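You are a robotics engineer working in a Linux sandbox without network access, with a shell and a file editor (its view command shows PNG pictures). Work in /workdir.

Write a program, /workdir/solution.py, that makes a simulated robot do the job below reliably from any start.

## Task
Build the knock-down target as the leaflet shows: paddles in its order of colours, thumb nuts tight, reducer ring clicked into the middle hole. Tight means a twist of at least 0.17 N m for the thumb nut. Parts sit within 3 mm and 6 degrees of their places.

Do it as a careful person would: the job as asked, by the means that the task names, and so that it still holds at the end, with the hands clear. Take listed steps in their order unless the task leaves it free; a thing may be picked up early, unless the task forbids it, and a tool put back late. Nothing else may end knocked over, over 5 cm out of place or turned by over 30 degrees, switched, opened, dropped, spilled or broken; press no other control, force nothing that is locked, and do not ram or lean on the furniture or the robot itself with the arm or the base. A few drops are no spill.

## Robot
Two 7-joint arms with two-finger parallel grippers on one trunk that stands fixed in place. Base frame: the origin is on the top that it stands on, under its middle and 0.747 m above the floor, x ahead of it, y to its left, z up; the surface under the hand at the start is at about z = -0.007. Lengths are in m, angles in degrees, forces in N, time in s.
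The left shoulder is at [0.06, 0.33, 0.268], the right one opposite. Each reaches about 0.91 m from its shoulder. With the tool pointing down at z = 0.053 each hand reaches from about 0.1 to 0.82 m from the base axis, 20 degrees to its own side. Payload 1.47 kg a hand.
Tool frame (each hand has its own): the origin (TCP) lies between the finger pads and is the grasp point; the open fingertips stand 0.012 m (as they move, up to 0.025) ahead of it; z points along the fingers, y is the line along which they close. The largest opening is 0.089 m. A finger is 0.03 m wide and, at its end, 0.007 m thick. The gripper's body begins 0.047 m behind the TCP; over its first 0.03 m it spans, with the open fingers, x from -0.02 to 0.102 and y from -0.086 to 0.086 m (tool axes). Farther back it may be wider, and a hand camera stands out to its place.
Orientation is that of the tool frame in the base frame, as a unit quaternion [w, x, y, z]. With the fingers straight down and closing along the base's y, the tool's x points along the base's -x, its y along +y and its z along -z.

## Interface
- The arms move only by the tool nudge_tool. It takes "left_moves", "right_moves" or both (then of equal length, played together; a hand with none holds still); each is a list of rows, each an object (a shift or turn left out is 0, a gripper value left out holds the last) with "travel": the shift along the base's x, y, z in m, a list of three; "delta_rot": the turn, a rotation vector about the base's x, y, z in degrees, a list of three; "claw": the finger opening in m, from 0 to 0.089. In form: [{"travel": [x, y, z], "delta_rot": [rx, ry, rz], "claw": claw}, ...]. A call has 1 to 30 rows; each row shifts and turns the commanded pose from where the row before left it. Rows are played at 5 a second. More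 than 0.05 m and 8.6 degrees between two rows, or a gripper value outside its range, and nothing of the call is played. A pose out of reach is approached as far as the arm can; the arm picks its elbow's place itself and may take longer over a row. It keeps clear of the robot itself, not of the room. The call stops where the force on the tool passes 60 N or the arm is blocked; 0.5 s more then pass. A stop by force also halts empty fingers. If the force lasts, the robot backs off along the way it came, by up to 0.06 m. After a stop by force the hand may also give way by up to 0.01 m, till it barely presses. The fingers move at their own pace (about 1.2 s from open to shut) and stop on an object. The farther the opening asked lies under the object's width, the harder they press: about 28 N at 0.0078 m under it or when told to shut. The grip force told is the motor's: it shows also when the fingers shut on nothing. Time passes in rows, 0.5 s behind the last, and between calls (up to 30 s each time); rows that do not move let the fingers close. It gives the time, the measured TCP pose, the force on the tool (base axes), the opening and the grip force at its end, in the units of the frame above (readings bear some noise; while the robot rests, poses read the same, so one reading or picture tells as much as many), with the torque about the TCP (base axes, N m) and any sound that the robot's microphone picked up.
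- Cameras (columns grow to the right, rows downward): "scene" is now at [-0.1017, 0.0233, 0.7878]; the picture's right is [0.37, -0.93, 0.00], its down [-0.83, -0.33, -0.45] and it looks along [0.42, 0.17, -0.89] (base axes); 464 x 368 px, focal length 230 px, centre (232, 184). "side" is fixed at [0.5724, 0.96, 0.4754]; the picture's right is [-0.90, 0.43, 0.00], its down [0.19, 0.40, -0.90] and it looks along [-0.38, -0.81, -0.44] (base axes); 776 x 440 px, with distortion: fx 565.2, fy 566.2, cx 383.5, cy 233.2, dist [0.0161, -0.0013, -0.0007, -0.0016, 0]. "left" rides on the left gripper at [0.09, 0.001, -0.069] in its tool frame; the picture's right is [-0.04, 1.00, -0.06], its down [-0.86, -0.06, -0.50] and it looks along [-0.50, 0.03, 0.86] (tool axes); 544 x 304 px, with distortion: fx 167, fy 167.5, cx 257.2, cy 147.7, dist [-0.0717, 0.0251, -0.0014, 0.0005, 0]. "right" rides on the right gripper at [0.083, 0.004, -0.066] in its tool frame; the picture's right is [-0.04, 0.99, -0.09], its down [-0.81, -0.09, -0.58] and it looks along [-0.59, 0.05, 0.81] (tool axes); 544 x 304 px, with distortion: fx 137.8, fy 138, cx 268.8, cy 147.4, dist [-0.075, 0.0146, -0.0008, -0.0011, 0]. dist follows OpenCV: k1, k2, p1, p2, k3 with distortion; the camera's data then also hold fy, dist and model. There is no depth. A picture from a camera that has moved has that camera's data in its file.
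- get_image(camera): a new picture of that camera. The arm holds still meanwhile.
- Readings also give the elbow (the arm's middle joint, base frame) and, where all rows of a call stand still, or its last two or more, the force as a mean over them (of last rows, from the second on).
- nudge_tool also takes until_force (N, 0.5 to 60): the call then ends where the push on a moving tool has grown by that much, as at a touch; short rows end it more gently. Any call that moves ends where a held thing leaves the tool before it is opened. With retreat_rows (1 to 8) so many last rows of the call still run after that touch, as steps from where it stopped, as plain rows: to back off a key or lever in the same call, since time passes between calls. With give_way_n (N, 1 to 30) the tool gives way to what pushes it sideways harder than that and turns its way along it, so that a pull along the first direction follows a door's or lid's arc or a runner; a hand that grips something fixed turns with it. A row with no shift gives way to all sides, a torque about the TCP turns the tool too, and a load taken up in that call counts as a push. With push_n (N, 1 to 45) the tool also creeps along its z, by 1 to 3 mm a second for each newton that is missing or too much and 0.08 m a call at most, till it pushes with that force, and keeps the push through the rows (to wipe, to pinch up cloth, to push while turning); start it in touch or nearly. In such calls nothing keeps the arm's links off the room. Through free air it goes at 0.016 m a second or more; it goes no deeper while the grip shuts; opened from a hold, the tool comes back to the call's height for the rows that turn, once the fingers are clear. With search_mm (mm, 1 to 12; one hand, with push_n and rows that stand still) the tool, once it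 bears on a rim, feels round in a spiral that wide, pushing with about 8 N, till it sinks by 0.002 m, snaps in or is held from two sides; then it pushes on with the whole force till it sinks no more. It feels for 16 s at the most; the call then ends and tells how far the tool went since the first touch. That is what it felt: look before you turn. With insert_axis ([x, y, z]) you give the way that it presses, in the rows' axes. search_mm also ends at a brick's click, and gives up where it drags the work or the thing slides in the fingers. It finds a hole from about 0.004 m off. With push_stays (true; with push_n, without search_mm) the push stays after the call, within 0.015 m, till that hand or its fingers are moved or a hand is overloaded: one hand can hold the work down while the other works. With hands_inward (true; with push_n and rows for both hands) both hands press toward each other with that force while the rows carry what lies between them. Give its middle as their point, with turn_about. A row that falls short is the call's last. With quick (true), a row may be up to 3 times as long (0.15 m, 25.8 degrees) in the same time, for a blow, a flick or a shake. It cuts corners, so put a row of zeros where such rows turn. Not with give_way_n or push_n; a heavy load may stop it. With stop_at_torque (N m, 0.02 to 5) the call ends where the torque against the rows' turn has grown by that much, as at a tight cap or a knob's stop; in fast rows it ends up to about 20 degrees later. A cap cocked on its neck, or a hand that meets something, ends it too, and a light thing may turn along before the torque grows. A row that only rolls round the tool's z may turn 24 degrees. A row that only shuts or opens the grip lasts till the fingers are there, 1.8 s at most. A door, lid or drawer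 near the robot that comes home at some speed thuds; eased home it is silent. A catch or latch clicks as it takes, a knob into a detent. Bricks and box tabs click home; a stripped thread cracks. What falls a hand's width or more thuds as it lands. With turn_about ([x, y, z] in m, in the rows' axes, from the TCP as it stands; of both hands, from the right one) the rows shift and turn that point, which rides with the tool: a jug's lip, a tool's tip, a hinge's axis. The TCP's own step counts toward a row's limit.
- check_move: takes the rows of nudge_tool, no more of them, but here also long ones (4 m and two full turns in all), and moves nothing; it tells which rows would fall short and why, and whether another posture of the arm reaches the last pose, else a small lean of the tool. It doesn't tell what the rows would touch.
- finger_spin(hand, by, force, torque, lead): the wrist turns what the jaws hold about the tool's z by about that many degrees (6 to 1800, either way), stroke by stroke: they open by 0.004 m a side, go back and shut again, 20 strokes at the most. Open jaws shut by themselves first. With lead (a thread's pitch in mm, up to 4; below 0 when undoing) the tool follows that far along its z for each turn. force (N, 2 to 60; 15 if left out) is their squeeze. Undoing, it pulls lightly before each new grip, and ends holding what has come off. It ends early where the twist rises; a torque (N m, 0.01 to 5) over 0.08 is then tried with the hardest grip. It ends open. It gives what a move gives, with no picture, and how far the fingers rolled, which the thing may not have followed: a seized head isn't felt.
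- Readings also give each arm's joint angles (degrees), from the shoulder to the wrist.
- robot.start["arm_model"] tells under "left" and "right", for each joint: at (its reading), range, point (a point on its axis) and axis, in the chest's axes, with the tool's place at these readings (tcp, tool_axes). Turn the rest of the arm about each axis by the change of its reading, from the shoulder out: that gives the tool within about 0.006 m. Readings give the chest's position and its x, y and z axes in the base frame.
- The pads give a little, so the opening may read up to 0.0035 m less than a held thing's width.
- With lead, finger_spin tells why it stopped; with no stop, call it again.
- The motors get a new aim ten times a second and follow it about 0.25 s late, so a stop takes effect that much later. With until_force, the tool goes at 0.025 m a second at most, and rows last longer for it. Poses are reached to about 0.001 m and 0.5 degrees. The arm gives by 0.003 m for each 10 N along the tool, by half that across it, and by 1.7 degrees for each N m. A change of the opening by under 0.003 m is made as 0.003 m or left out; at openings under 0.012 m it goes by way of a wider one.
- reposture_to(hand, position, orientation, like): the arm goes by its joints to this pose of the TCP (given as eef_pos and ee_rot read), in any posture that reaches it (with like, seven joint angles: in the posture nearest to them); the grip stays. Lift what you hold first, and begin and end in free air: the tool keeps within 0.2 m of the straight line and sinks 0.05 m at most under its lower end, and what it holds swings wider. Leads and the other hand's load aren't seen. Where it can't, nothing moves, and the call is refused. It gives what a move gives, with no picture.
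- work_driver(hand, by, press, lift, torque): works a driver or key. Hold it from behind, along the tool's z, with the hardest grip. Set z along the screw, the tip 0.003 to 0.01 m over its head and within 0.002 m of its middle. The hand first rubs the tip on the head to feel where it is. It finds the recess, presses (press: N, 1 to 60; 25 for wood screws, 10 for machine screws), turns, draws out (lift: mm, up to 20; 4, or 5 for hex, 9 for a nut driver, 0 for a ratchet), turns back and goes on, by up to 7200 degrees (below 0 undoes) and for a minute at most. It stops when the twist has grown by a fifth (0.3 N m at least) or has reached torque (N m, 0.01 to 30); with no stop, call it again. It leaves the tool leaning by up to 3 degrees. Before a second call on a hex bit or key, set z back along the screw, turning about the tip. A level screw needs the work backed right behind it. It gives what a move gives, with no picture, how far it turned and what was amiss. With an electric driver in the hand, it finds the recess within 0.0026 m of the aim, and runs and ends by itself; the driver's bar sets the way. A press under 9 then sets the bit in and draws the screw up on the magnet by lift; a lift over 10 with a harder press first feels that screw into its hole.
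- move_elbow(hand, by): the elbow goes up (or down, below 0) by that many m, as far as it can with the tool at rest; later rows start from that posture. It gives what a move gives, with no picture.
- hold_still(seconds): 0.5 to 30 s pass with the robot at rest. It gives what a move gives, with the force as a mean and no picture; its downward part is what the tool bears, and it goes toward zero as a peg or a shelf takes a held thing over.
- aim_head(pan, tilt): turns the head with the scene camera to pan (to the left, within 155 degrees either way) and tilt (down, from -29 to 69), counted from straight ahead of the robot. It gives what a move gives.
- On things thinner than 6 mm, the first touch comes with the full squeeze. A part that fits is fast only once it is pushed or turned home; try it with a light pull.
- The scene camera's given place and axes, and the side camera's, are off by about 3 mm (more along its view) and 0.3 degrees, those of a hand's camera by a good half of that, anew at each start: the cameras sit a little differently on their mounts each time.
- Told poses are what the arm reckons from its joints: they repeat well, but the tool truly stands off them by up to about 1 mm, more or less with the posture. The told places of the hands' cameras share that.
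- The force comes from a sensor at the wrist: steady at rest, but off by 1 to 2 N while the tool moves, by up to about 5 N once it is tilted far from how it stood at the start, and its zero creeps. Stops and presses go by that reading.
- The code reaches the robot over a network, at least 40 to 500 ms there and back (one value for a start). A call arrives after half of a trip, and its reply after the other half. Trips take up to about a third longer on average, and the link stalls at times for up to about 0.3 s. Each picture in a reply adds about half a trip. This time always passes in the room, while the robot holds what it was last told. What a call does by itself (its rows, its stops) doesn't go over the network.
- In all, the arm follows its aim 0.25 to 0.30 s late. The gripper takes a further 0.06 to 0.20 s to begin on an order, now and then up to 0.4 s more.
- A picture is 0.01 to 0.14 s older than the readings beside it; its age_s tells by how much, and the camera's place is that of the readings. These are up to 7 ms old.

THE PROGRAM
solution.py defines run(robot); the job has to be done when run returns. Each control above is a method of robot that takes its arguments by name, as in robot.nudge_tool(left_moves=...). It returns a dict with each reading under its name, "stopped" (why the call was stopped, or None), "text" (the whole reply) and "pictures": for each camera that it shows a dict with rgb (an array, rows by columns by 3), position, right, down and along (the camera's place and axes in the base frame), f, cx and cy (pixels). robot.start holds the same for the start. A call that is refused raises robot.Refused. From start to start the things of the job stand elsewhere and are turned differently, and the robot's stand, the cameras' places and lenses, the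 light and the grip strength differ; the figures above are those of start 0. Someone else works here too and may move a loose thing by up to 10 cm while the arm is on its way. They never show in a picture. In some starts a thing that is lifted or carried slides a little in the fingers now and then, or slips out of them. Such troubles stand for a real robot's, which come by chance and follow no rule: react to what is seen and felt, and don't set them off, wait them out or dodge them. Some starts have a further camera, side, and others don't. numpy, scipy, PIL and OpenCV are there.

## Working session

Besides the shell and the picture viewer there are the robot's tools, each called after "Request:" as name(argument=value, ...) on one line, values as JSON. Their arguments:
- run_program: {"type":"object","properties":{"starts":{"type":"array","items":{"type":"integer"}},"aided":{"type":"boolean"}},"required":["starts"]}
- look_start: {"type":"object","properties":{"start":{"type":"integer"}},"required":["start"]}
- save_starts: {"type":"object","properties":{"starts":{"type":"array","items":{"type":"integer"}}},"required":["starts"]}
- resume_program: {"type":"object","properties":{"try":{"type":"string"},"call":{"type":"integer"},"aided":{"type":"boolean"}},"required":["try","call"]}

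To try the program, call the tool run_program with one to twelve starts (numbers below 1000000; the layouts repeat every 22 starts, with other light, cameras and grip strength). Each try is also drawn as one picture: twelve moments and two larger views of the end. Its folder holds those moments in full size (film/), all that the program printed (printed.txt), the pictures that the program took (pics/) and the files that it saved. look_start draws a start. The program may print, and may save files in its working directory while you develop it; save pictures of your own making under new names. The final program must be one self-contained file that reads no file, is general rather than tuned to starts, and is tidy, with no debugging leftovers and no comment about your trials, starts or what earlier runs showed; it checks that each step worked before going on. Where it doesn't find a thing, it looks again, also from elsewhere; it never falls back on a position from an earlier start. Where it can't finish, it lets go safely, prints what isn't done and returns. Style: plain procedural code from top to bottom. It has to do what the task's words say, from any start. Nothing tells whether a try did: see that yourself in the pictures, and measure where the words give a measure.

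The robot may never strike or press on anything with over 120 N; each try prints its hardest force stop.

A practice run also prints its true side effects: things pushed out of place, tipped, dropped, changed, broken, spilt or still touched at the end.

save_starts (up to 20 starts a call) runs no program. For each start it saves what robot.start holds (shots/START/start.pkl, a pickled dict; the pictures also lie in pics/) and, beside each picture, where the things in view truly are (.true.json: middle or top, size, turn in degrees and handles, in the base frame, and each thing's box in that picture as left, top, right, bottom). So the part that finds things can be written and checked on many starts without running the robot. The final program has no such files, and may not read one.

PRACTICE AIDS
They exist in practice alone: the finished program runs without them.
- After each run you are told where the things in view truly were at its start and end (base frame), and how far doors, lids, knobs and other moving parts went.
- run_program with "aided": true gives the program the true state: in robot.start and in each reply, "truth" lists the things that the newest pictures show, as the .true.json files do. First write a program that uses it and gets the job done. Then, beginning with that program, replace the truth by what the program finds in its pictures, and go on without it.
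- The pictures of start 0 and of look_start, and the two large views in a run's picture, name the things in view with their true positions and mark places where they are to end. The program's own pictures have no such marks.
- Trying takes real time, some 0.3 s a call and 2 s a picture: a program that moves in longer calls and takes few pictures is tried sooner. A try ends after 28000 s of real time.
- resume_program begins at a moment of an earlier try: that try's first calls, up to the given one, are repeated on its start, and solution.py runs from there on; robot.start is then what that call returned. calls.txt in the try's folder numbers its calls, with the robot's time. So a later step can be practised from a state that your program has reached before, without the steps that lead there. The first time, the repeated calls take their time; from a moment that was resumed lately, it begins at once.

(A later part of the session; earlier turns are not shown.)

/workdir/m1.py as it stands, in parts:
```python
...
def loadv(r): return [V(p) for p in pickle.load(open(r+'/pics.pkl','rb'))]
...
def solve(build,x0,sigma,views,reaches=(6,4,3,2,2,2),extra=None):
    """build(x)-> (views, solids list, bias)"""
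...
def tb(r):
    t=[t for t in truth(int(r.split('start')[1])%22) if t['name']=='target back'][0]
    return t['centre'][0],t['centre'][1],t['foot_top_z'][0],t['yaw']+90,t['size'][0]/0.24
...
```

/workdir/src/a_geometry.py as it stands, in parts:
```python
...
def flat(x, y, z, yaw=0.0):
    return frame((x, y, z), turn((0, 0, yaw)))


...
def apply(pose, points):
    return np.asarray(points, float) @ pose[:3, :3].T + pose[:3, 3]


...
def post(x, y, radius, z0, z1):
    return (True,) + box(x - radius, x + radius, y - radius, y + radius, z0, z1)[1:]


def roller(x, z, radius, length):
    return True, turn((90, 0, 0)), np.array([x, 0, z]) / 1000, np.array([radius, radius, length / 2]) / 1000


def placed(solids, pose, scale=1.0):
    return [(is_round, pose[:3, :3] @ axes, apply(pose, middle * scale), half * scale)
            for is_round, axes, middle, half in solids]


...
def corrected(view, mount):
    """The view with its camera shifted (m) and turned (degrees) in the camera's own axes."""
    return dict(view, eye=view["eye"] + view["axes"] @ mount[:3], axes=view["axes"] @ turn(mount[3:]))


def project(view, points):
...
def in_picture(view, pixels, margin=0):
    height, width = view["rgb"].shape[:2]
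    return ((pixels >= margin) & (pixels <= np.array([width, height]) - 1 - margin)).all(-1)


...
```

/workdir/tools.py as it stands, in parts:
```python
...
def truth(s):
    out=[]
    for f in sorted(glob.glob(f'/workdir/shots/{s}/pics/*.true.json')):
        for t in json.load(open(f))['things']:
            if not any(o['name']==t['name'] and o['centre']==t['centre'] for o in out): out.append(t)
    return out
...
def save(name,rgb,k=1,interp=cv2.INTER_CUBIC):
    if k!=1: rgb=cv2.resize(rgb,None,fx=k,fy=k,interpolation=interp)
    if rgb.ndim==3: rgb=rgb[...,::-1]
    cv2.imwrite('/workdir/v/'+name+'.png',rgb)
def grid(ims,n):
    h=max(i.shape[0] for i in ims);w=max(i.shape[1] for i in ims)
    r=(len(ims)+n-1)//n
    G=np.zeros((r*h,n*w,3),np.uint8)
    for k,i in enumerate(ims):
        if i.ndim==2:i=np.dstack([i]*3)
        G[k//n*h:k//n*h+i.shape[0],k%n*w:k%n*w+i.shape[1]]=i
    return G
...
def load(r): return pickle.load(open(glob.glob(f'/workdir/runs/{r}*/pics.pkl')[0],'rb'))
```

```bash
cd /workdir && cat m1.py && cat m2.py && cat m4.py
```

```text
import sys; sys.path.insert(0,'src')
from a_geometry import *
from tools import save,grid,truth
import pickle,glob
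np.set_printoptions(suppress=True,precision=2,linewidth=170)
def tip(g): return 0.0255-0.055+np.sqrt(0.055**2-(g/2-0.009)**2)
def gripper(g):
    t=tip(g)*1000;h=g*500
    S=[box(-40,38,-55,55,-150,-47)]
    for s in (-1,1): S+=[box(-16,16,s*h,s*(h+7),t-50,t),box(-16,16,s*h,s*(h+14),t-60,t-18),box(-14,14,0,s*(h+40),-70,t-55)]
    return S
def V(p):
    v=view_of(p); v['tag']=p['tag']; v['cam']=p['cam']
    if 'pose' in p: v['tool']=frame(*p['pose']); v['blockers']=placed(gripper(p['gap']),v['tool'])
    return v
def loadv(r): return [V(p) for p in pickle.load(open(r+'/pics.pkl','rb'))]
GAMMA=[1.6]
def tint(c): return c/(c.sum(-1,keepdims=True)+40)
def edges(view,rows,reach):
    pts=rows[:,0]; px=project(view,pts)
    ok=in_picture(view,px,4)&(first_hit(view['blockers'],view['eye'],pts,0.002)>1)
    rows,px=rows[ok],px[ok]; pts=rows[:,0]
    if len(pts)<3: return pts[:0],px[:0],px[:0],np.zeros(0)
    t=project(view,pts+rows[:,1]*1e-4)-px; t/=np.linalg.norm(t,axis=1,keepdims=True)+1e-12
    n=t[:,::-1]*[1,-1]; n*=np.sign(((project(view,pts+rows[:,2]*1e-4)-px)*n).sum(1))[:,None]
    off=np.arange(-reach-2.5,reach+2.51,0.5)
    g=px[:,None]+off[:,None]*n[:,None]
    prof=sum(sample(view['rgb'],g+k*t[:,None]) for k in (-1,0,1))/3
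    f=tint(prof); own=np.median(f[:,np.argmin(abs(off+2.5))],0)
    d=np.linalg.norm(f-own,axis=-1)
    w=np.clip((d[:,8:]-d[:,:-8])/(d[:,8:]+d[:,:-8]+0.03),0,1)
    lin=255*(prof/255)**GAMMA[0]
    gr=np.linalg.norm(lin[:,6:-2]-lin[:,2:-6],axis=-1); off=off[4:-4]
    pk=(gr[:,1:-1]>=gr[:,:-2])&(gr[:,1:-1]>gr[:,2:])
    sc=pk*(np.sqrt(gr)*w)[:,1:-1]*np.exp(-0.5*(off[1:-1]/reach)**2)
    k=sc.argmax(1)+1; i=np.arange(len(k))
    a,b,c=gr[i,k-1],gr[i,k],gr[i,k+1]
    o=off[k]+0.25*np.clip((a-c)/np.minimum(a-2*b+c,-1e-6),-1,1)
    return pts,px+o[:,None]*n,n,w[i,k]*(sc.max(1)>0)
def solve(build,x0,sigma,views,reaches=(6,4,3,2,2,2),extra=None):
    """build(x)-> (views, solids list, bias)"""
    x=np.array(x0,float); sigma=np.array(sigma,float)
    for reach in reaches:
        vs,groups,bias=build(x); obs=[]
        for vi,v in enumerate(vs):
          for gi,S in enumerate(groups):
            st=2.5*np.linalg.norm(S[0][2]-v['eye'])/v['lens'][0,0]
            pts,hit,n,w=edges(v,outline(S,v['eye'],st),reach)
            if not len(pts): continue
            k=np.argmin([abs(distance_to([s],pts)) for s in S],0)
            A=np.array([s[1] for s in S])[k];M=np.array([s[2] for s in S])[k];H=np.array([s[3] for s in S])[k]
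            obs.append((vi,gi,k,np.einsum('ni,nij->nj',pts-M,A)/H,hit,n,w))
        def res(x):
            vs,groups,bias=build(x);out=[]
            for vi,gi,k,u,hit,n,w in obs:
                S=groups[gi]
                A=np.array([s[1] for s in S])[k];M=np.array([s[2] for s in S])[k];H=np.array([s[3] for s in S])[k]
                out.append(((project(vs[vi],M+np.einsum('nij,nj->ni',A,u*H))-hit)*n).sum(1)+bias)
            return np.concatenate(out)
        W=np.concatenate([o[-1] for o in obs]); r=res(x)
        J=np.stack([(res(x+np.eye(len(x))[i]*sigma[i]*1e-3)-r)*1e3 for i in range(len(x))],1)
        dx=np.zeros(len(x))
        for it in range(6):
            w=W/(1+((r+J@dx)/(reach*0.2))**2)
            Hh=J.T@(J*w[:,None])+np.eye(len(x))
            dx=np.linalg.solve(Hh,-J.T@(w*r)-(x-x0)/sigma)
        x+=dx*sigma
    return x,np.median(abs(r+J@dx)[W>0.1]),np.sqrt(np.diag(np.linalg.inv(Hh)))*sigma,obs
def draw(v,groups,k=3,hits=(),crop=None):
    im=cv2.resize((255*(v['rgb']/255)**0.75).astype(np.uint8),None,fx=k,fy=k,interpolation=cv2.INTER_CUBIC)
    for S in groups:
        for p in project(v,outline(S,v['eye'],0.002)[:,0]): cv2.circle(im,tuple(np.round((p+.5)*k-.5).astype(int).tolist()),1,(255,0,255),-1)
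    for h in hits:
        for p in h: cv2.circle(im,tuple(np.round((p+.5)*k-.5).astype(int).tolist()),1,(0,255,0),-1)
    return im
RUNS=sorted(glob.glob('runs/005*')+glob.glob('runs/010*'))
def tb(r):
    t=[t for t in truth(int(r.split('start')[1])%22) if t['name']=='target back'][0]
    return t['centre'][0],t['centre'][1],t['foot_top_z'][0],t['yaw']+90,t['size'][0]/0.24
def calib(views,t,solids,pp=1e-6,sb=1e-6):
    def build(x):
        vs=[corrected(v,x[:6]) for v in views]
        for v in vs: v['lens']=v['lens']+np.array([[0,0,x[14]],[0,0,x[15]],[0,0,0]])
        return vs,[placed(solids(x[16:]),frame(x[6:9],turn([x[9],x[10],0])@turn([0,0,x[11]])),x[12])],x[13]
    x0=np.r_[np.zeros(6),t[:3],0,0,t[3:],0,0,0,6,-52,28,97]
    return solve(build,x0,[.003]*3+[.3]*3+[.01,.01,.0002,.1,.1,3,.02,sb,pp,pp,3,3,3,2],views),build
def bs(p): return [box(-65,65,-120,120,0,p[0]),box(p[1],p[1]+5,-p[3],p[3],4,p[2])]
if __name__=='__main__':
  for G in (1.6,):
    GAMMA[0]=G;A=[]
    for r in RUNS:
        P=loadv(r);t=tb(r)
        for h in ('right','left'):
            (x,e,sd,obs),b=calib([v for v in P if v['tag']=='calib' and v['cam']==h],t,bs,1e-6,.5)
            A.append(np.r_[x[:3]*1e3,x[3:6],(x[6:8]-t[:2])*1e3,x[9:11],(x[12]/t[4]-1)*100,x[13:],e])
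    print(np.mean(A,0));print(np.std(A,0));print(np.r_[sd[:3]*1e3,sd[3:6],sd[6:8]*1e3,sd[9:11],sd[12]*100,sd[13:]])
from m1 import *
r='runs/011_start1'; P=loadv(r); t=tb(r)
(x,e,sd,obs),b=calib(P[:9],t,bs,1e-6,.5)
print(x[:3]*1e3,x[3:6],x[6:9]*1e3,x[9:],e,sd[16:],x[12])
P=[corrected(v,x[:6]) for v in P]
T=frame(x[6:9],turn([x[9],x[10],0])@turn([0,0,x[11]])); sc=x[12]; z0=x[8]
def rect(v,T,xr,yr,z,k=8,tick=5):
    Y,X=np.meshgrid(np.arange(yr[0],yr[1],1/k),np.arange(xr[0],xr[1],1/k))
    px=project(v,apply(T,np.stack([X,Y,0*X+z],-1)*sc/1000)).astype(np.float32)
    im=cv2.remap(v['rgb'],px[...,0],px[...,1],cv2.INTER_CUBIC).clip(0,255)
    im=(255*(im/np.percentile(im,99.5)).clip(0,1)**.8).astype(np.uint8)
    for a in range(int(np.ceil(xr[0]/tick))*tick,xr[1],tick):
        for c in range(int(np.ceil(yr[0]/tick))*tick,yr[1],tick): cv2.circle(im,((c-yr[0])*k,(a-xr[0])*k),1,(255,0,0),-1)
        if a%10==0: cv2.putText(im,str(a),(0,(a-xr[0])*k+4),0,.4,(255,255,255))
    for c in range(int(np.ceil(yr[0]/10))*10,yr[1],10): cv2.putText(im,str(c),((c-yr[0])*k-10,10),0,.4,(255,255,255))
    return im
def upright(v,c):
    d=v['eye']-c; d[2]=0; d/=np.linalg.norm(d); X=np.array([0,0,-1.]); return frame(c,np.stack([X,np.cross(d,X),d],1))
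def part(tags,pos,mk,p0,sg,reaches=(8,6,4,3,2,2,2)):
    vs=[v for v in P if v['tag'] in tags]
    def build(x): return vs,[placed(mk(x[3:]),flat(x[0],x[1],z0,x[2]),sc)],0
    x,e,sd,obs=solve(build,np.r_[pos,p0],np.r_[.02,.02,3,sg],vs,reaches)
    print(tags,x[:2]*1e3,x[2:],sd[3:],e); return x
if __name__=='__main__':
    part(['paddle','bar'],(0.368,0.016,185),lambda p:[post(p[0],0,p[1],0,p[2]),box(-p[3],p[0],-p[4],p[4],0,p[2]),roller(-p[3],5,p[5],p[6])],(28.5,16,10,39.5,5.5,5,26),(.01,2,2,2,2,2,3))
    part(['bar'],(0.487,-0.039,9),lambda p:[box(-p[0],p[0],-p[1],p[1],0,p[2])],(11,97,11),(1,1,1))
    part(['nut'],(0.41,0.136,0),lambda p:[post(0,0,p[0],0,p[1])],(12.5,16),(1,1))
    part(['spacer','stud'],(0.199,0.169,0),lambda p:[post(0,0,p[0],0,p[1])],(8,36),(1,1))
    v=P[9]; c=v['rgb']; m=(c[...,2]>c[...,1]*1.5)&(c[...,0]>c[...,1]*1.2)&(c[...,2]>60); l,n=ndimage.label(m); k=np.bincount(l[m]).argmax(); d=sight_lines(v,[ndimage.center_of_mass(l==k)[::-1]])[0]; c=v['eye']+d*(z0+.01-v['eye'][2])/d[2]
    x=part(['ring','bar'],(c[0],c[1],0),lambda p:[post(0,0,p[0],p[1],p[2]),post(0,0,p[3],0,p[1])],(16,6,16,12),(2,3,3,2))
    c=np.r_[x[:2],z0]
    ims=[rect(P[i],upright(P[i],c),(-50,20),(-22,22),0,6) for i in (10,11)]
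    for i,s in ((5,(-53,-108)),(6,(-53,-108)),(7,(-53,-108)),(8,(53,-108)),(6,(53,-108))):
        c=apply(T,np.r_[s,0]*sc/1000); ims.append(rect(P[i],upright(P[i],c),(-68,2),(-12,12),0,6)); print(apply(inverse(T),P[i]['eye'])/sc*1000)
    save('a',np.hstack(ims))
from m1 import *
import collections
D=collections.defaultdict(list); CAL={}
for r in RUNS:
    P=loadv(r);t=tb(r)
    for h in ('right','left'):
        Q=[v for v in P if v['tag'] in('calib',) and v['cam']==h]
        def build(x):
            vs=[corrected(v,x[:6]) for v in Q]
            for v in vs: v['lens']=v['lens']+np.array([[x[16],0,x[14]],[0,x[16],x[15]],[0,0,0]]); v['dist']=v['dist']+[x[17],0,0,0,0]
            return vs,[placed(bs([6,-51,28,97]),frame(x[6:9],turn([x[9],x[10],0])@turn([0,0,x[11]])),x[12])],x[13]
        x0=np.r_[np.zeros(6),t[:3],0,0,t[3:],np.zeros(5)]
        y,e1,sd,obs=solve(build,x0,[.003]*3+[.3]*3+[.01,.01,.0002,.1,.1,3,.002,.3,2,2,3,.02],Q)
        x,e,_,obs=solve(build,x0,[.003]*3+[.3]*3+[.01,.01,.0002,.1,.1,3,.002,.3]+[1e-7]*4,Q)
        D['cam'].append(np.r_[x[:3]*1e3,x[3:6],x[13],y[14:17],y[17]*100,e,e1]); CAL[r,h]=x
        Q=[corrected(v,x[:6]) for v in P if v['cam']==h]
        for th in truth(int(r.split('start')[1])%22):
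            k=th['name'].split()[-1]
            if (k=='plate')!=(h=='left') or k=='back': continue
            if r.endswith('start0') and k=='nut': continue
            mk,p0={'paddle':(lambda p:[post(28.5,0,p[0],p[1],p[2]),box(-p[3],28,-p[4],p[4],p[7],p[8]),roller(-p[3],p[9],p[5],p[6])],(16,0,9,39.5,5.5,5,26,0,9,5)),
              'bar':(lambda p:[box(-p[0],p[0],-p[1],p[1],p[2],p[3])],(11,97,0,11)),
              'strip':(lambda p:[box(-p[0],p[0],-p[1],p[1],p[2],p[3])],(12,95,0,12)),
              'plate':(lambda p:[box(-p[0],p[0],-p[1],p[1],p[2],p[3])],(65,120,0,3)),
              'nut':(lambda p:[post(0,0,*p)],(12,0,16)),'spacer':(lambda p:[post(0,0,*p)],(8,0,36))}[k]
            c=np.array(th['centre']); vs=[v for v in Q if np.linalg.norm(v['eye']-c)<0.3 and in_picture(v,project(v,c),5)]
            if len(vs)<3: continue
            b2=lambda z:(vs,[placed(mk(z[3:]),flat(z[0],z[1],t[2],z[2]),x[12])],0)
            z,e,sd,obs=solve(b2,np.r_[c[:2],th['yaw']+90,p0],np.r_[.01,.01,2,[3]*len(p0)],vs,(3,2,2,2))
            D[k].append(np.r_[(z[:2]-c[:2])*1e3,z[3:],e])
for k,v in D.items(): print(k,len(v),np.median(v,0),'\n    ',1.5*np.median(abs(v-np.median(v,0)),0))
pickle.dump(CAL,open('cal.pkl','wb'))
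```

View /workdir/start0/pics/000_scene.png

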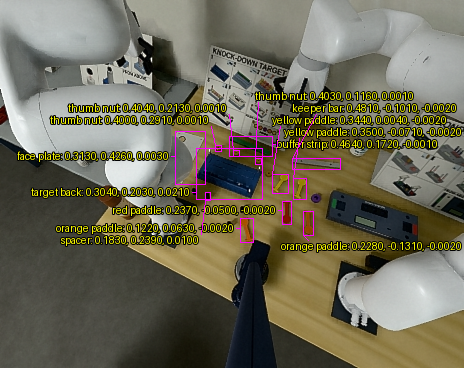

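View /workdir/start0/pics/000_side.png

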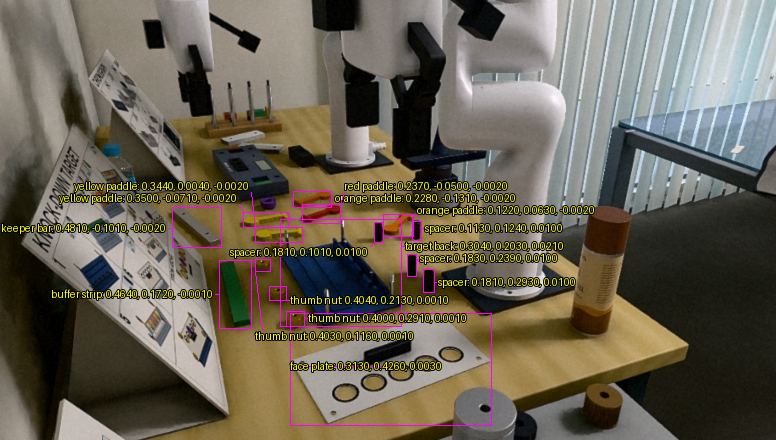

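```bash
cd /workdir && python -c "
from tools import *
P=load('011_start1')
print([(i,p['tag']) for i,p in enumerate(P)])
save('a',grid([p['rgb'] for p in P[:12]],3))
save('b',grid([p['rgb'] for p in P[12:]],3))
"; nproc; free -g
```

```text
[(0, 'calib'), (1, 'calib'), (2, 'calib'), (3, 'calib'), (4, 'calib'), (5, 'stud'), (6, 'stud'), (7, 'stud'), (8, 'stud'), (9, 'ring'), (10, 'ring'), (11, 'ring'), (12, 'bar'), (13, 'bar'), (14, 'paddle'), (15, 'paddle'), (16, 'nut'), (17, 'nut'), (18, 'nut'), (19, 'spacer')]
2
               total        used        free      shared  buff/cache   available
Mem:               3           0           3           0           0           3
Swap:              0           0           0
```

View /workdir/v/a.png

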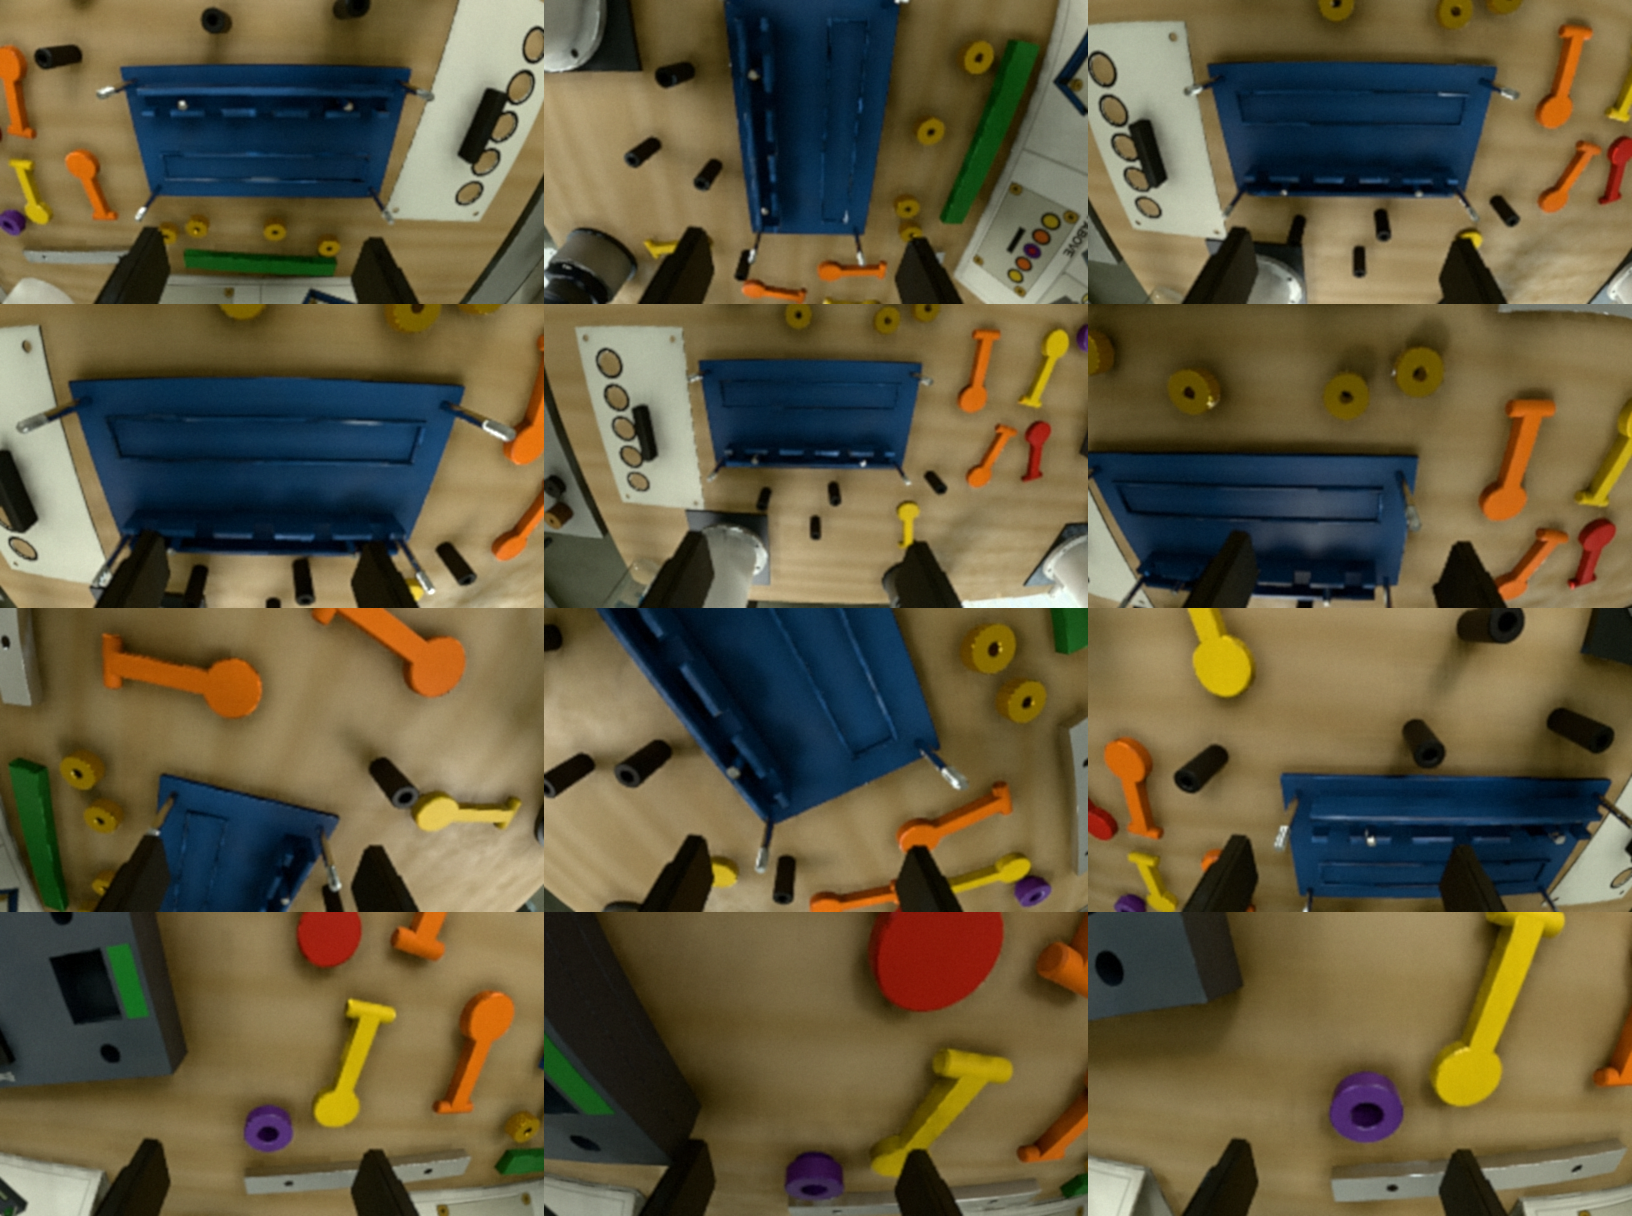

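```bash
cd /workdir && cat > m5.py <<'E'
from m1 import *
CAL=pickle.load(open('cal.pkl','rb'))
def rect(v,T,sc,xr,yr,z,k=8,tick=5):
    Y,X=np.meshgrid(np.arange(yr[0],yr[1],1/k),np.arange(xr[0],xr[1],1/k))
    px=project(v,apply(T,np.stack([X,Y,0*X+z],-1)*sc/1000)).astype(np.float32)
    im=cv2.remap(v['rgb'],px[...,0],px[...,1],cv2.INTER_CUBIC).clip(0,255)
    im=(255*(im/np.percentile(im,99.5)).clip(0,1)**.8).astype(np.uint8)
    for a in range(int(np.ceil(xr[0]/tick))*tick,xr[1],tick):
        for c in range(int(np.ceil(yr[0]/tick))*tick,yr[1],tick): cv2.circle(im,((c-yr[0])*k,(a-xr[0])*k),1,(255,0,0),-1)
        if a%10==0: cv2.putText(im,str(a),(0,(a-xr[0])*k+4),0,.4,(255,255,255))
    for c in range(int(np.ceil(yr[0]/10))*10,yr[1],10): cv2.putText(im,str(c),((c-yr[0])*k-10,10),0,.4,(255,255,255))
    return im
if __name__=='__main__':
  r='runs/010_start1';P=loadv(r);x=CAL[r,'left'];t=tb(r)
  th=[t for t in truth(1) if t['name']=='face plate'][0];print(th, tb(r))
  Q=[corrected(v,x[:6]) for v in P if v['tag']=='plate']
  T=flat(*th['centre'][:2],t[2],th['yaw']+90)
  save('a',np.vstack([rect(v,T,x[12],(-70,70),(-125,125),4,6) for v in Q]))
  for t in truth(1): print(t)
  P=loadv('runs/010_start1'); save('b',np.vstack([v['rgb'].astype(np.uint8) for v in P if v['tag']=='leaf']),2.5)
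E
python m5.py
```

```text
{'name': 'face plate', 'centre': [0.27, 0.428, 0.006], 'size': [0.253, 0.137, 0.023], 'yaw': -2.0, 'tilt': 0, 'foot_top_z': [-0.006, 0.018], 'box': [197, -13, 268, 111]} (0.297, 0.209, -0.006, 3.0, 1.0541666666666667)
{'name': 'target back', 'centre': [0.297, 0.209, 0.025], 'size': [0.253, 0.137, 0.061], 'yaw': -87.0, 'tilt': 0, 'foot_top_z': [-0.006, 0.055], 'box': [60, 26, 207, 97]}
{'name': 'buffer strip', 'centre': [0.476, 0.213, 0.001], 'size': [0.2, 0.025, 0.013], 'yaw': -91.0, 'tilt': 0, 'foot_top_z': [-0.006, 0.007], 'box': [136, 122, 202, 138]}
{'name': 'yellow paddle', 'centre': [0.135, 0.045, 0.0], 'size': [0.034, 0.094, 0.011], 'yaw': -75.0, 'tilt': 0, 'foot_top_z': [-0.006, 0.005], 'box': [9, -46, 59, -6]}
{'name': 'orange paddle', 'centre': [0.261, -0.042, 0.0], 'size': [0.034, 0.094, 0.011], 'yaw': 80.0, 'tilt': 0, 'foot_top_z': [-0.006, 0.005], 'box': [-10, -3, 59, 63]}
{'name': 'red paddle', 'centre': [0.273, -0.111, 0.0], 'size': [0.034, 0.094, 0.011], 'yaw': -69.0, 'tilt': 0, 'foot_top_z': [-0.006, 0.005], 'box': [-94, -19, 34, 63]}
{'name': 'orange paddle', 'centre': [0.368, 0.016, 0.0], 'size': [0.034, 0.094, 0.011], 'yaw': 95.0, 'tilt': 0, 'foot_top_z': [-0.006, 0.005], 'box': [76, 70, 109, 107]}
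{'name': 'yellow paddle', 'centre': [0.383, -0.072, 0.0], 'size': [0.034, 0.094, 0.011], 'yaw': -96.0, 'tilt': 0, 'foot_top_z': [-0.006, 0.005], 'box': [42, 72, 79, 109]}
{'name': 'keeper bar', 'centre': [0.487, -0.039, 0.0], 'size': [0.204, 0.023, 0.012], 'yaw': -81.0, 'tilt': 0, 'foot_top_z': [-0.006, 0.006], 'box': [62, 121, 126, 133]}
{'name': 'spacer', 'centre': [0.183, 0.266, 0.013], 'size': [0.017, 0.017, 0.038], 'yaw': -142.0, 'tilt': 0, 'foot_top_z': [-0.006, 0.032], 'box': [146, -2, 168, 16]}
{'name': 'spacer', 'centre': [0.199, 0.169, 0.013], 'size': [0.017, 0.017, 0.038], 'yaw': 179.0, 'tilt': 0, 'foot_top_z': [-0.006, 0.032], 'box': [99, 4, 128, 22]}
{'name': 'spacer', 'centre': [0.135, 0.191, 0.013], 'size': [0.017, 0.017, 0.038], 'yaw': 158.0, 'tilt': 0, 'foot_top_z': [-0.006, 0.032], 'box': [105, -27, 123, -19]}
{'name': 'spacer', 'centre': [0.225, 0.034, 0.013], 'size': [0.017, 0.017, 0.038], 'yaw': 178.0, 'tilt': 0, 'foot_top_z': [-0.006, 0.032], 'box': [21, 4, 69, 28]}
{'name': 'face plate', 'centre': [0.27, 0.428, 0.006], 'size': [0.253, 0.137, 0.023], 'yaw': -2.0, 'tilt': 0, 'foot_top_z': [-0.006, 0.018], 'box': [197, -13, 268, 111]}
{'name': 'thumb nut', 'centre': [0.432, 0.295, 0.003], 'size': [0.026, 0.026, 0.017], 'yaw': 174.0, 'tilt': 0, 'foot_top_z': [-0.006, 0.011], 'box': [186, 113, 197, 123]}
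{'name': 'thumb nut', 'centre': [0.409, 0.227, 0.003], 'size': [0.026, 0.026, 0.017], 'yaw': -174.0, 'tilt': 0, 'foot_top_z': [-0.006, 0.011], 'box': [161, 103, 173, 114]}
{'name': 'thumb nut', 'centre': [0.41, 0.136, 0.003], 'size': [0.026, 0.026, 0.017], 'yaw': -160.0, 'tilt': 0, 'foot_top_z': [-0.006, 0.011], 'box': [131, 102, 144, 113]}
```

View /workdir/v/a.png

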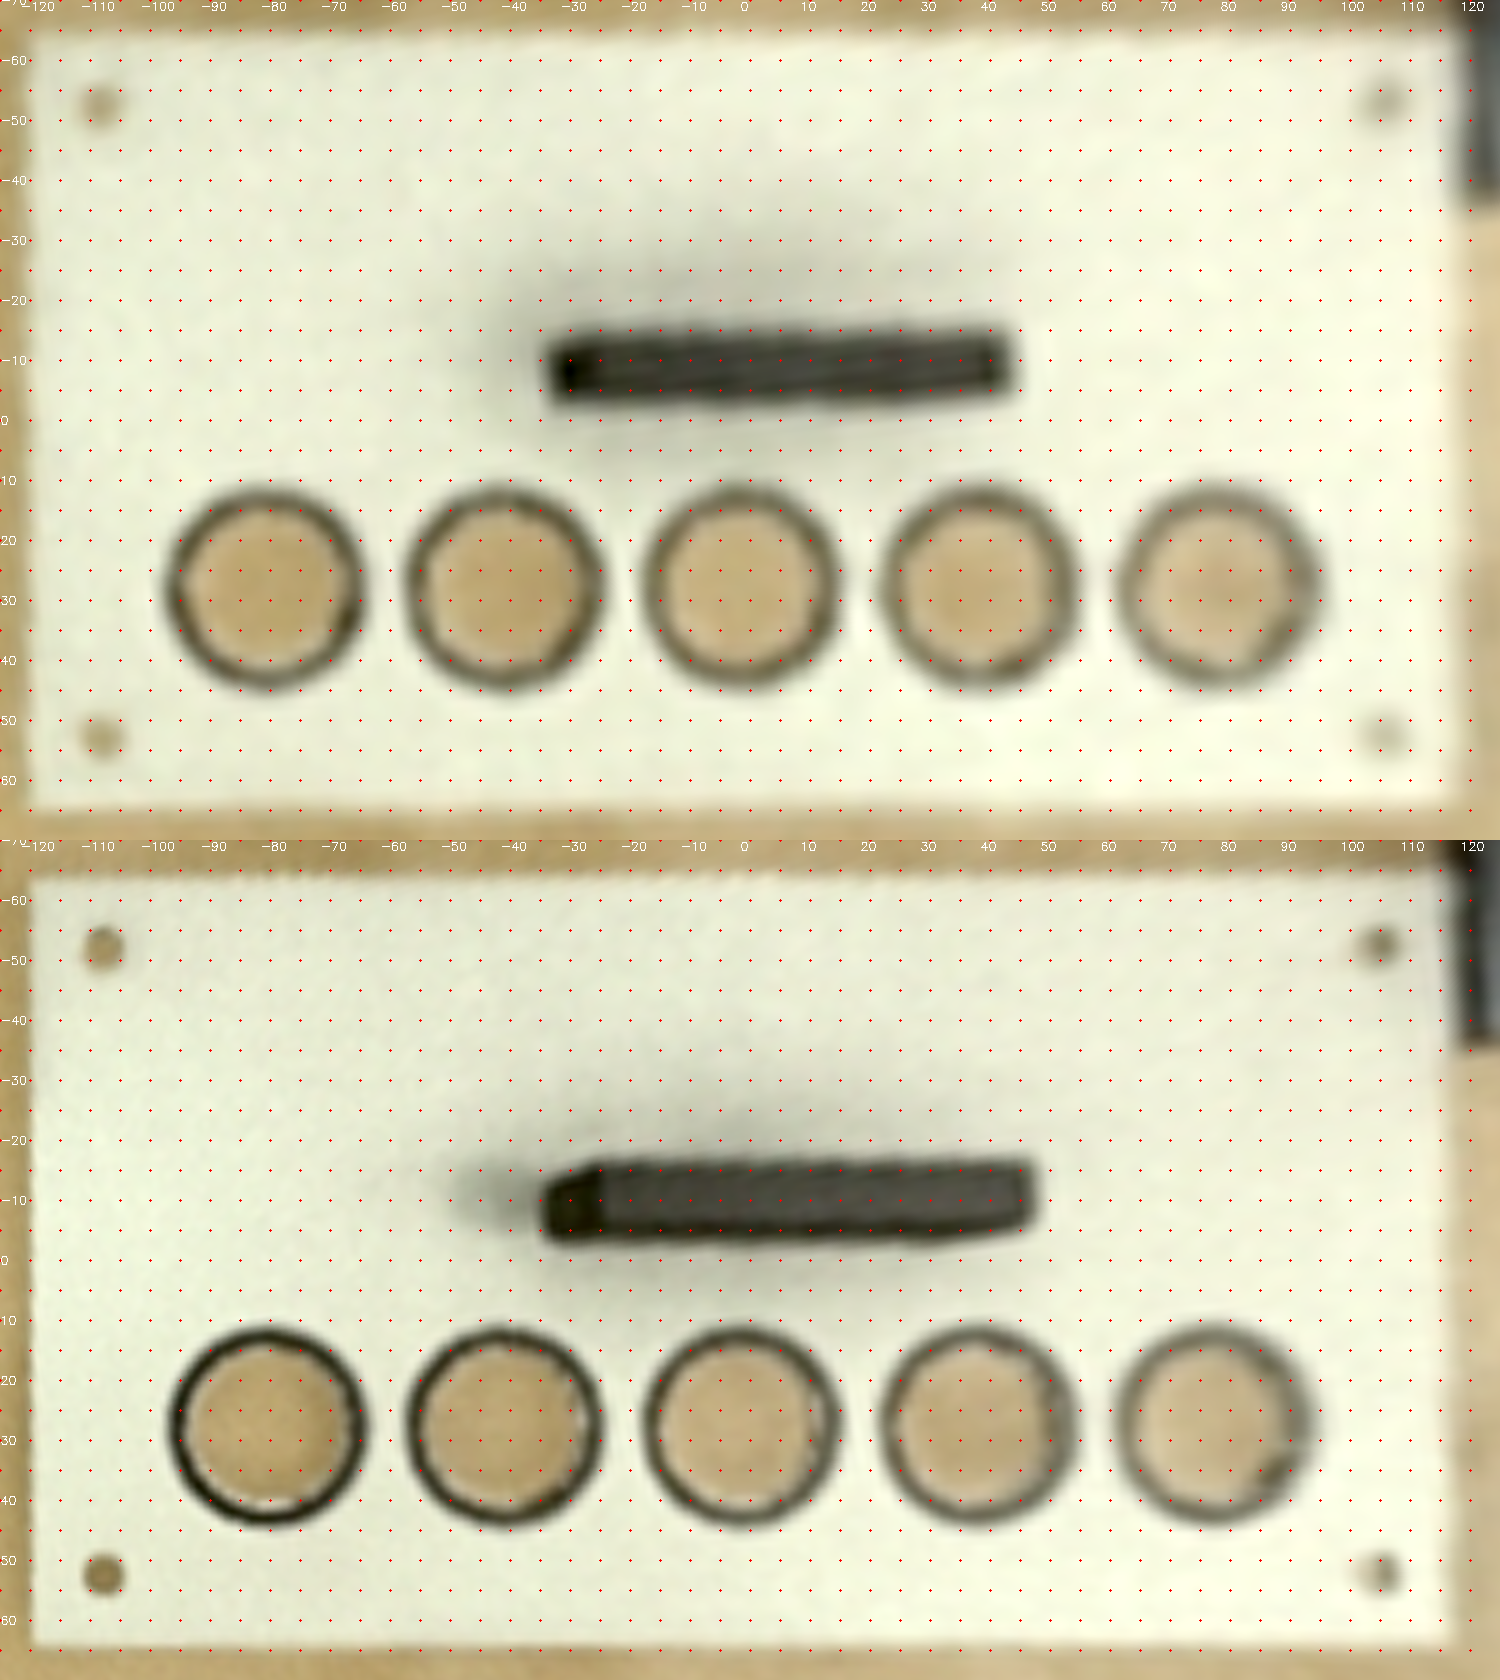

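View /workdir/v/b.png

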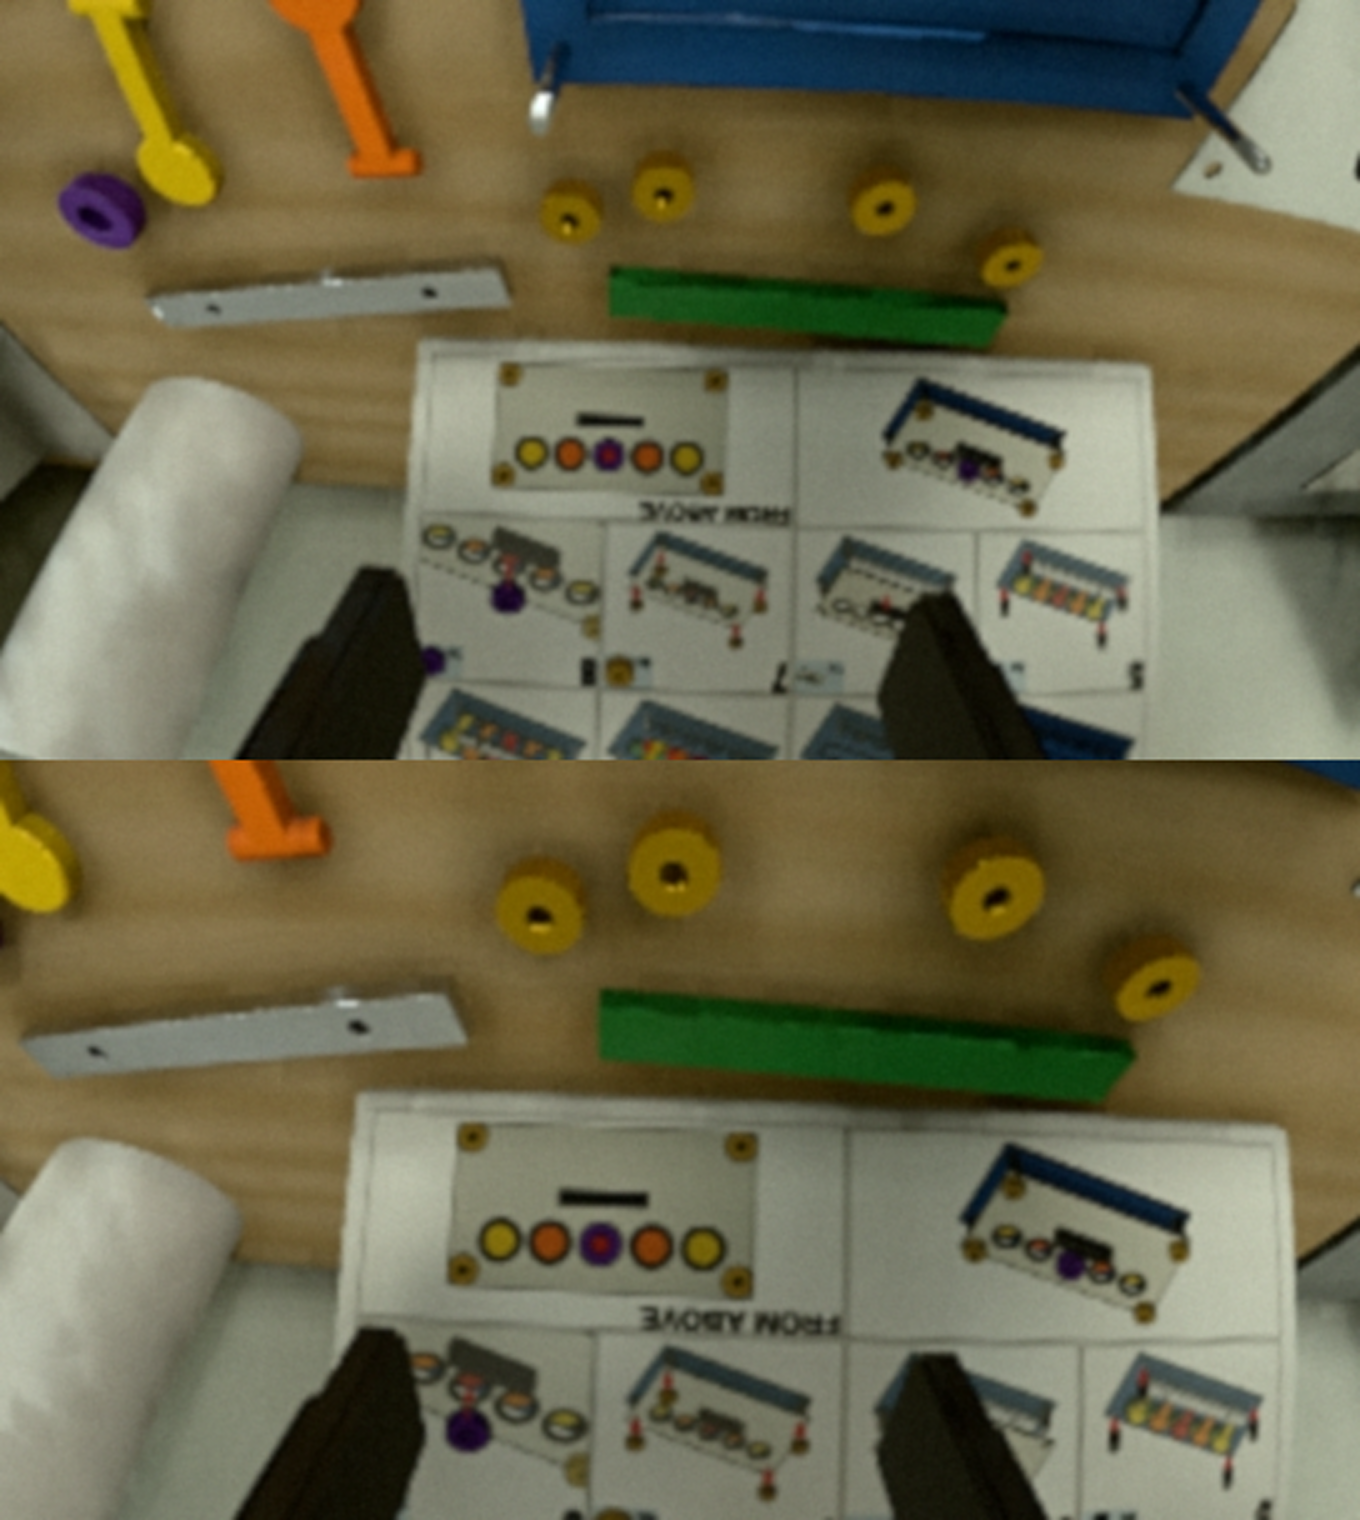

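```bash
cd /workdir
cat > m6.py <<'E'
from m2 import *
def one(name,pos,S,tags=None):
    c=np.r_[pos[:2],0]
    vs=[v for v in P if np.linalg.norm(v['eye']-c)<0.35 and in_picture(v,project(v,c),5)]
    x,e,sd,obs=solve(lambda x:(vs,[placed(S,flat(x[0],x[1],z0,x[2]),sc)],0),pos,[.01,.01,2],vs,(8,6,4,3,2,2))
    print(name,np.round(x,4).tolist(),len(vs),round(e,2))
M={'paddle':[post(28.5,0,15.5,0,9),box(-39.5,28,-5.5,5.5,0,9),roller(-39.5,4.6,4.6,26)],'bar':[box(-11,11,-97,97,0,10)],'strip':[box(-12,12,-95,95,0,11)],'plate':[box(-65,65,-120,120,0,3)],'nut':[post(0,0,11.7,0,15)],'spacer':[post(0,0,8,0,35)]}
for t in truth(1)[1:]:
    k=t['name'].split()[-1]; one(t['name'],np.r_[t['centre'][:2],t['yaw']+90],M[k])
one('nut',np.r_[.423,.098,0],M['nut'])
E
python m2.py; python m6.py
```

```text
[-0.48 -3.1   3.44] [-0.2  -0.13 -0.  ] [297.68 209.39  -5.98] [  0.04  -0.01   2.58   1.05  -0.04  -0.    -0.     5.18 -51.02  27.39  97.26] 0.2785365722104808 [0.38 0.3  0.38 0.48] 1.0508030429497779
['paddle', 'bar'] [368.11  15.95] [184.45  28.5   16.09   6.62  39.56   5.82   4.84  25.75] [0.01 0.13 0.31 0.24 0.08 0.12 0.31] 0.585760279742833
['bar'] [487.04 -37.69] [ 8.74 10.95 97.11  9.16] [0.06 0.63 0.46] 0.3458851395824784
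['nut'] [410.63 136.22] [ 0.   11.61 14.94] [0.16 0.64] 0.5370524254442562
['spacer', 'stud'] [198.86 169.12] [-0.    8.04 35.71] [0.11 0.93] 0.35357917866630506
['ring', 'bar'] [ 431.95 -123.61] [-0.   16.79  4.33 15.49 13.82] [0.1  0.5  0.16 0.57] 0.3347705923204509
[132.64 -78.95 139.82]
[  16.92 -216.63  139.75]
[ 22.75 -28.65 140.29]
[-145.75  -70.49  139.88]
[  16.92 -216.63  139.75]
[-0.48 -3.1   3.44] [-0.2  -0.13 -0.  ] [297.68 209.39  -5.98] [  0.04  -0.01   2.58   1.05  -0.04  -0.    -0.     5.18 -51.02  27.39  97.26] 0.2785365722104808 [0.38 0.3  0.38 0.48] 1.0508030429497779
buffer strip [0.4745, 0.2128, -1.0951] 5 0.69
yellow paddle [0.1362, 0.0471, 15.9962] 3 0.52
orange paddle [0.2616, -0.0396, 169.6353] 9 0.72
red paddle [0.2748, -0.108, 19.5432] 3 0.58
orange paddle [0.3682, 0.017, 183.022] 15 1.1
yellow paddle [0.3824, -0.0727, -5.5849] 10 0.93
keeper bar [0.4873, -0.0399, 8.7458] 7 0.65
spacer [0.1836, 0.2657, -51.9999] 5 0.29
spacer [0.1989, 0.1693, 268.9999] 10 0.48
spacer [0.1359, 0.1906, 247.9999] 5 0.37
spacer [0.2251, 0.0341, 267.9999] 11 0.35
face plate [0.27, 0.4278, 88.1384] 3 0.44
thumb nut [0.4328, 0.2944, 264.0] 3 0.63
thumb nut [0.4092, 0.2268, -84.0] 7 0.73
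thumb nut [0.41, 0.1364, -69.9998] 13 0.83
nut [0.4252, 0.0976, -0.0002] 13 0.83
```

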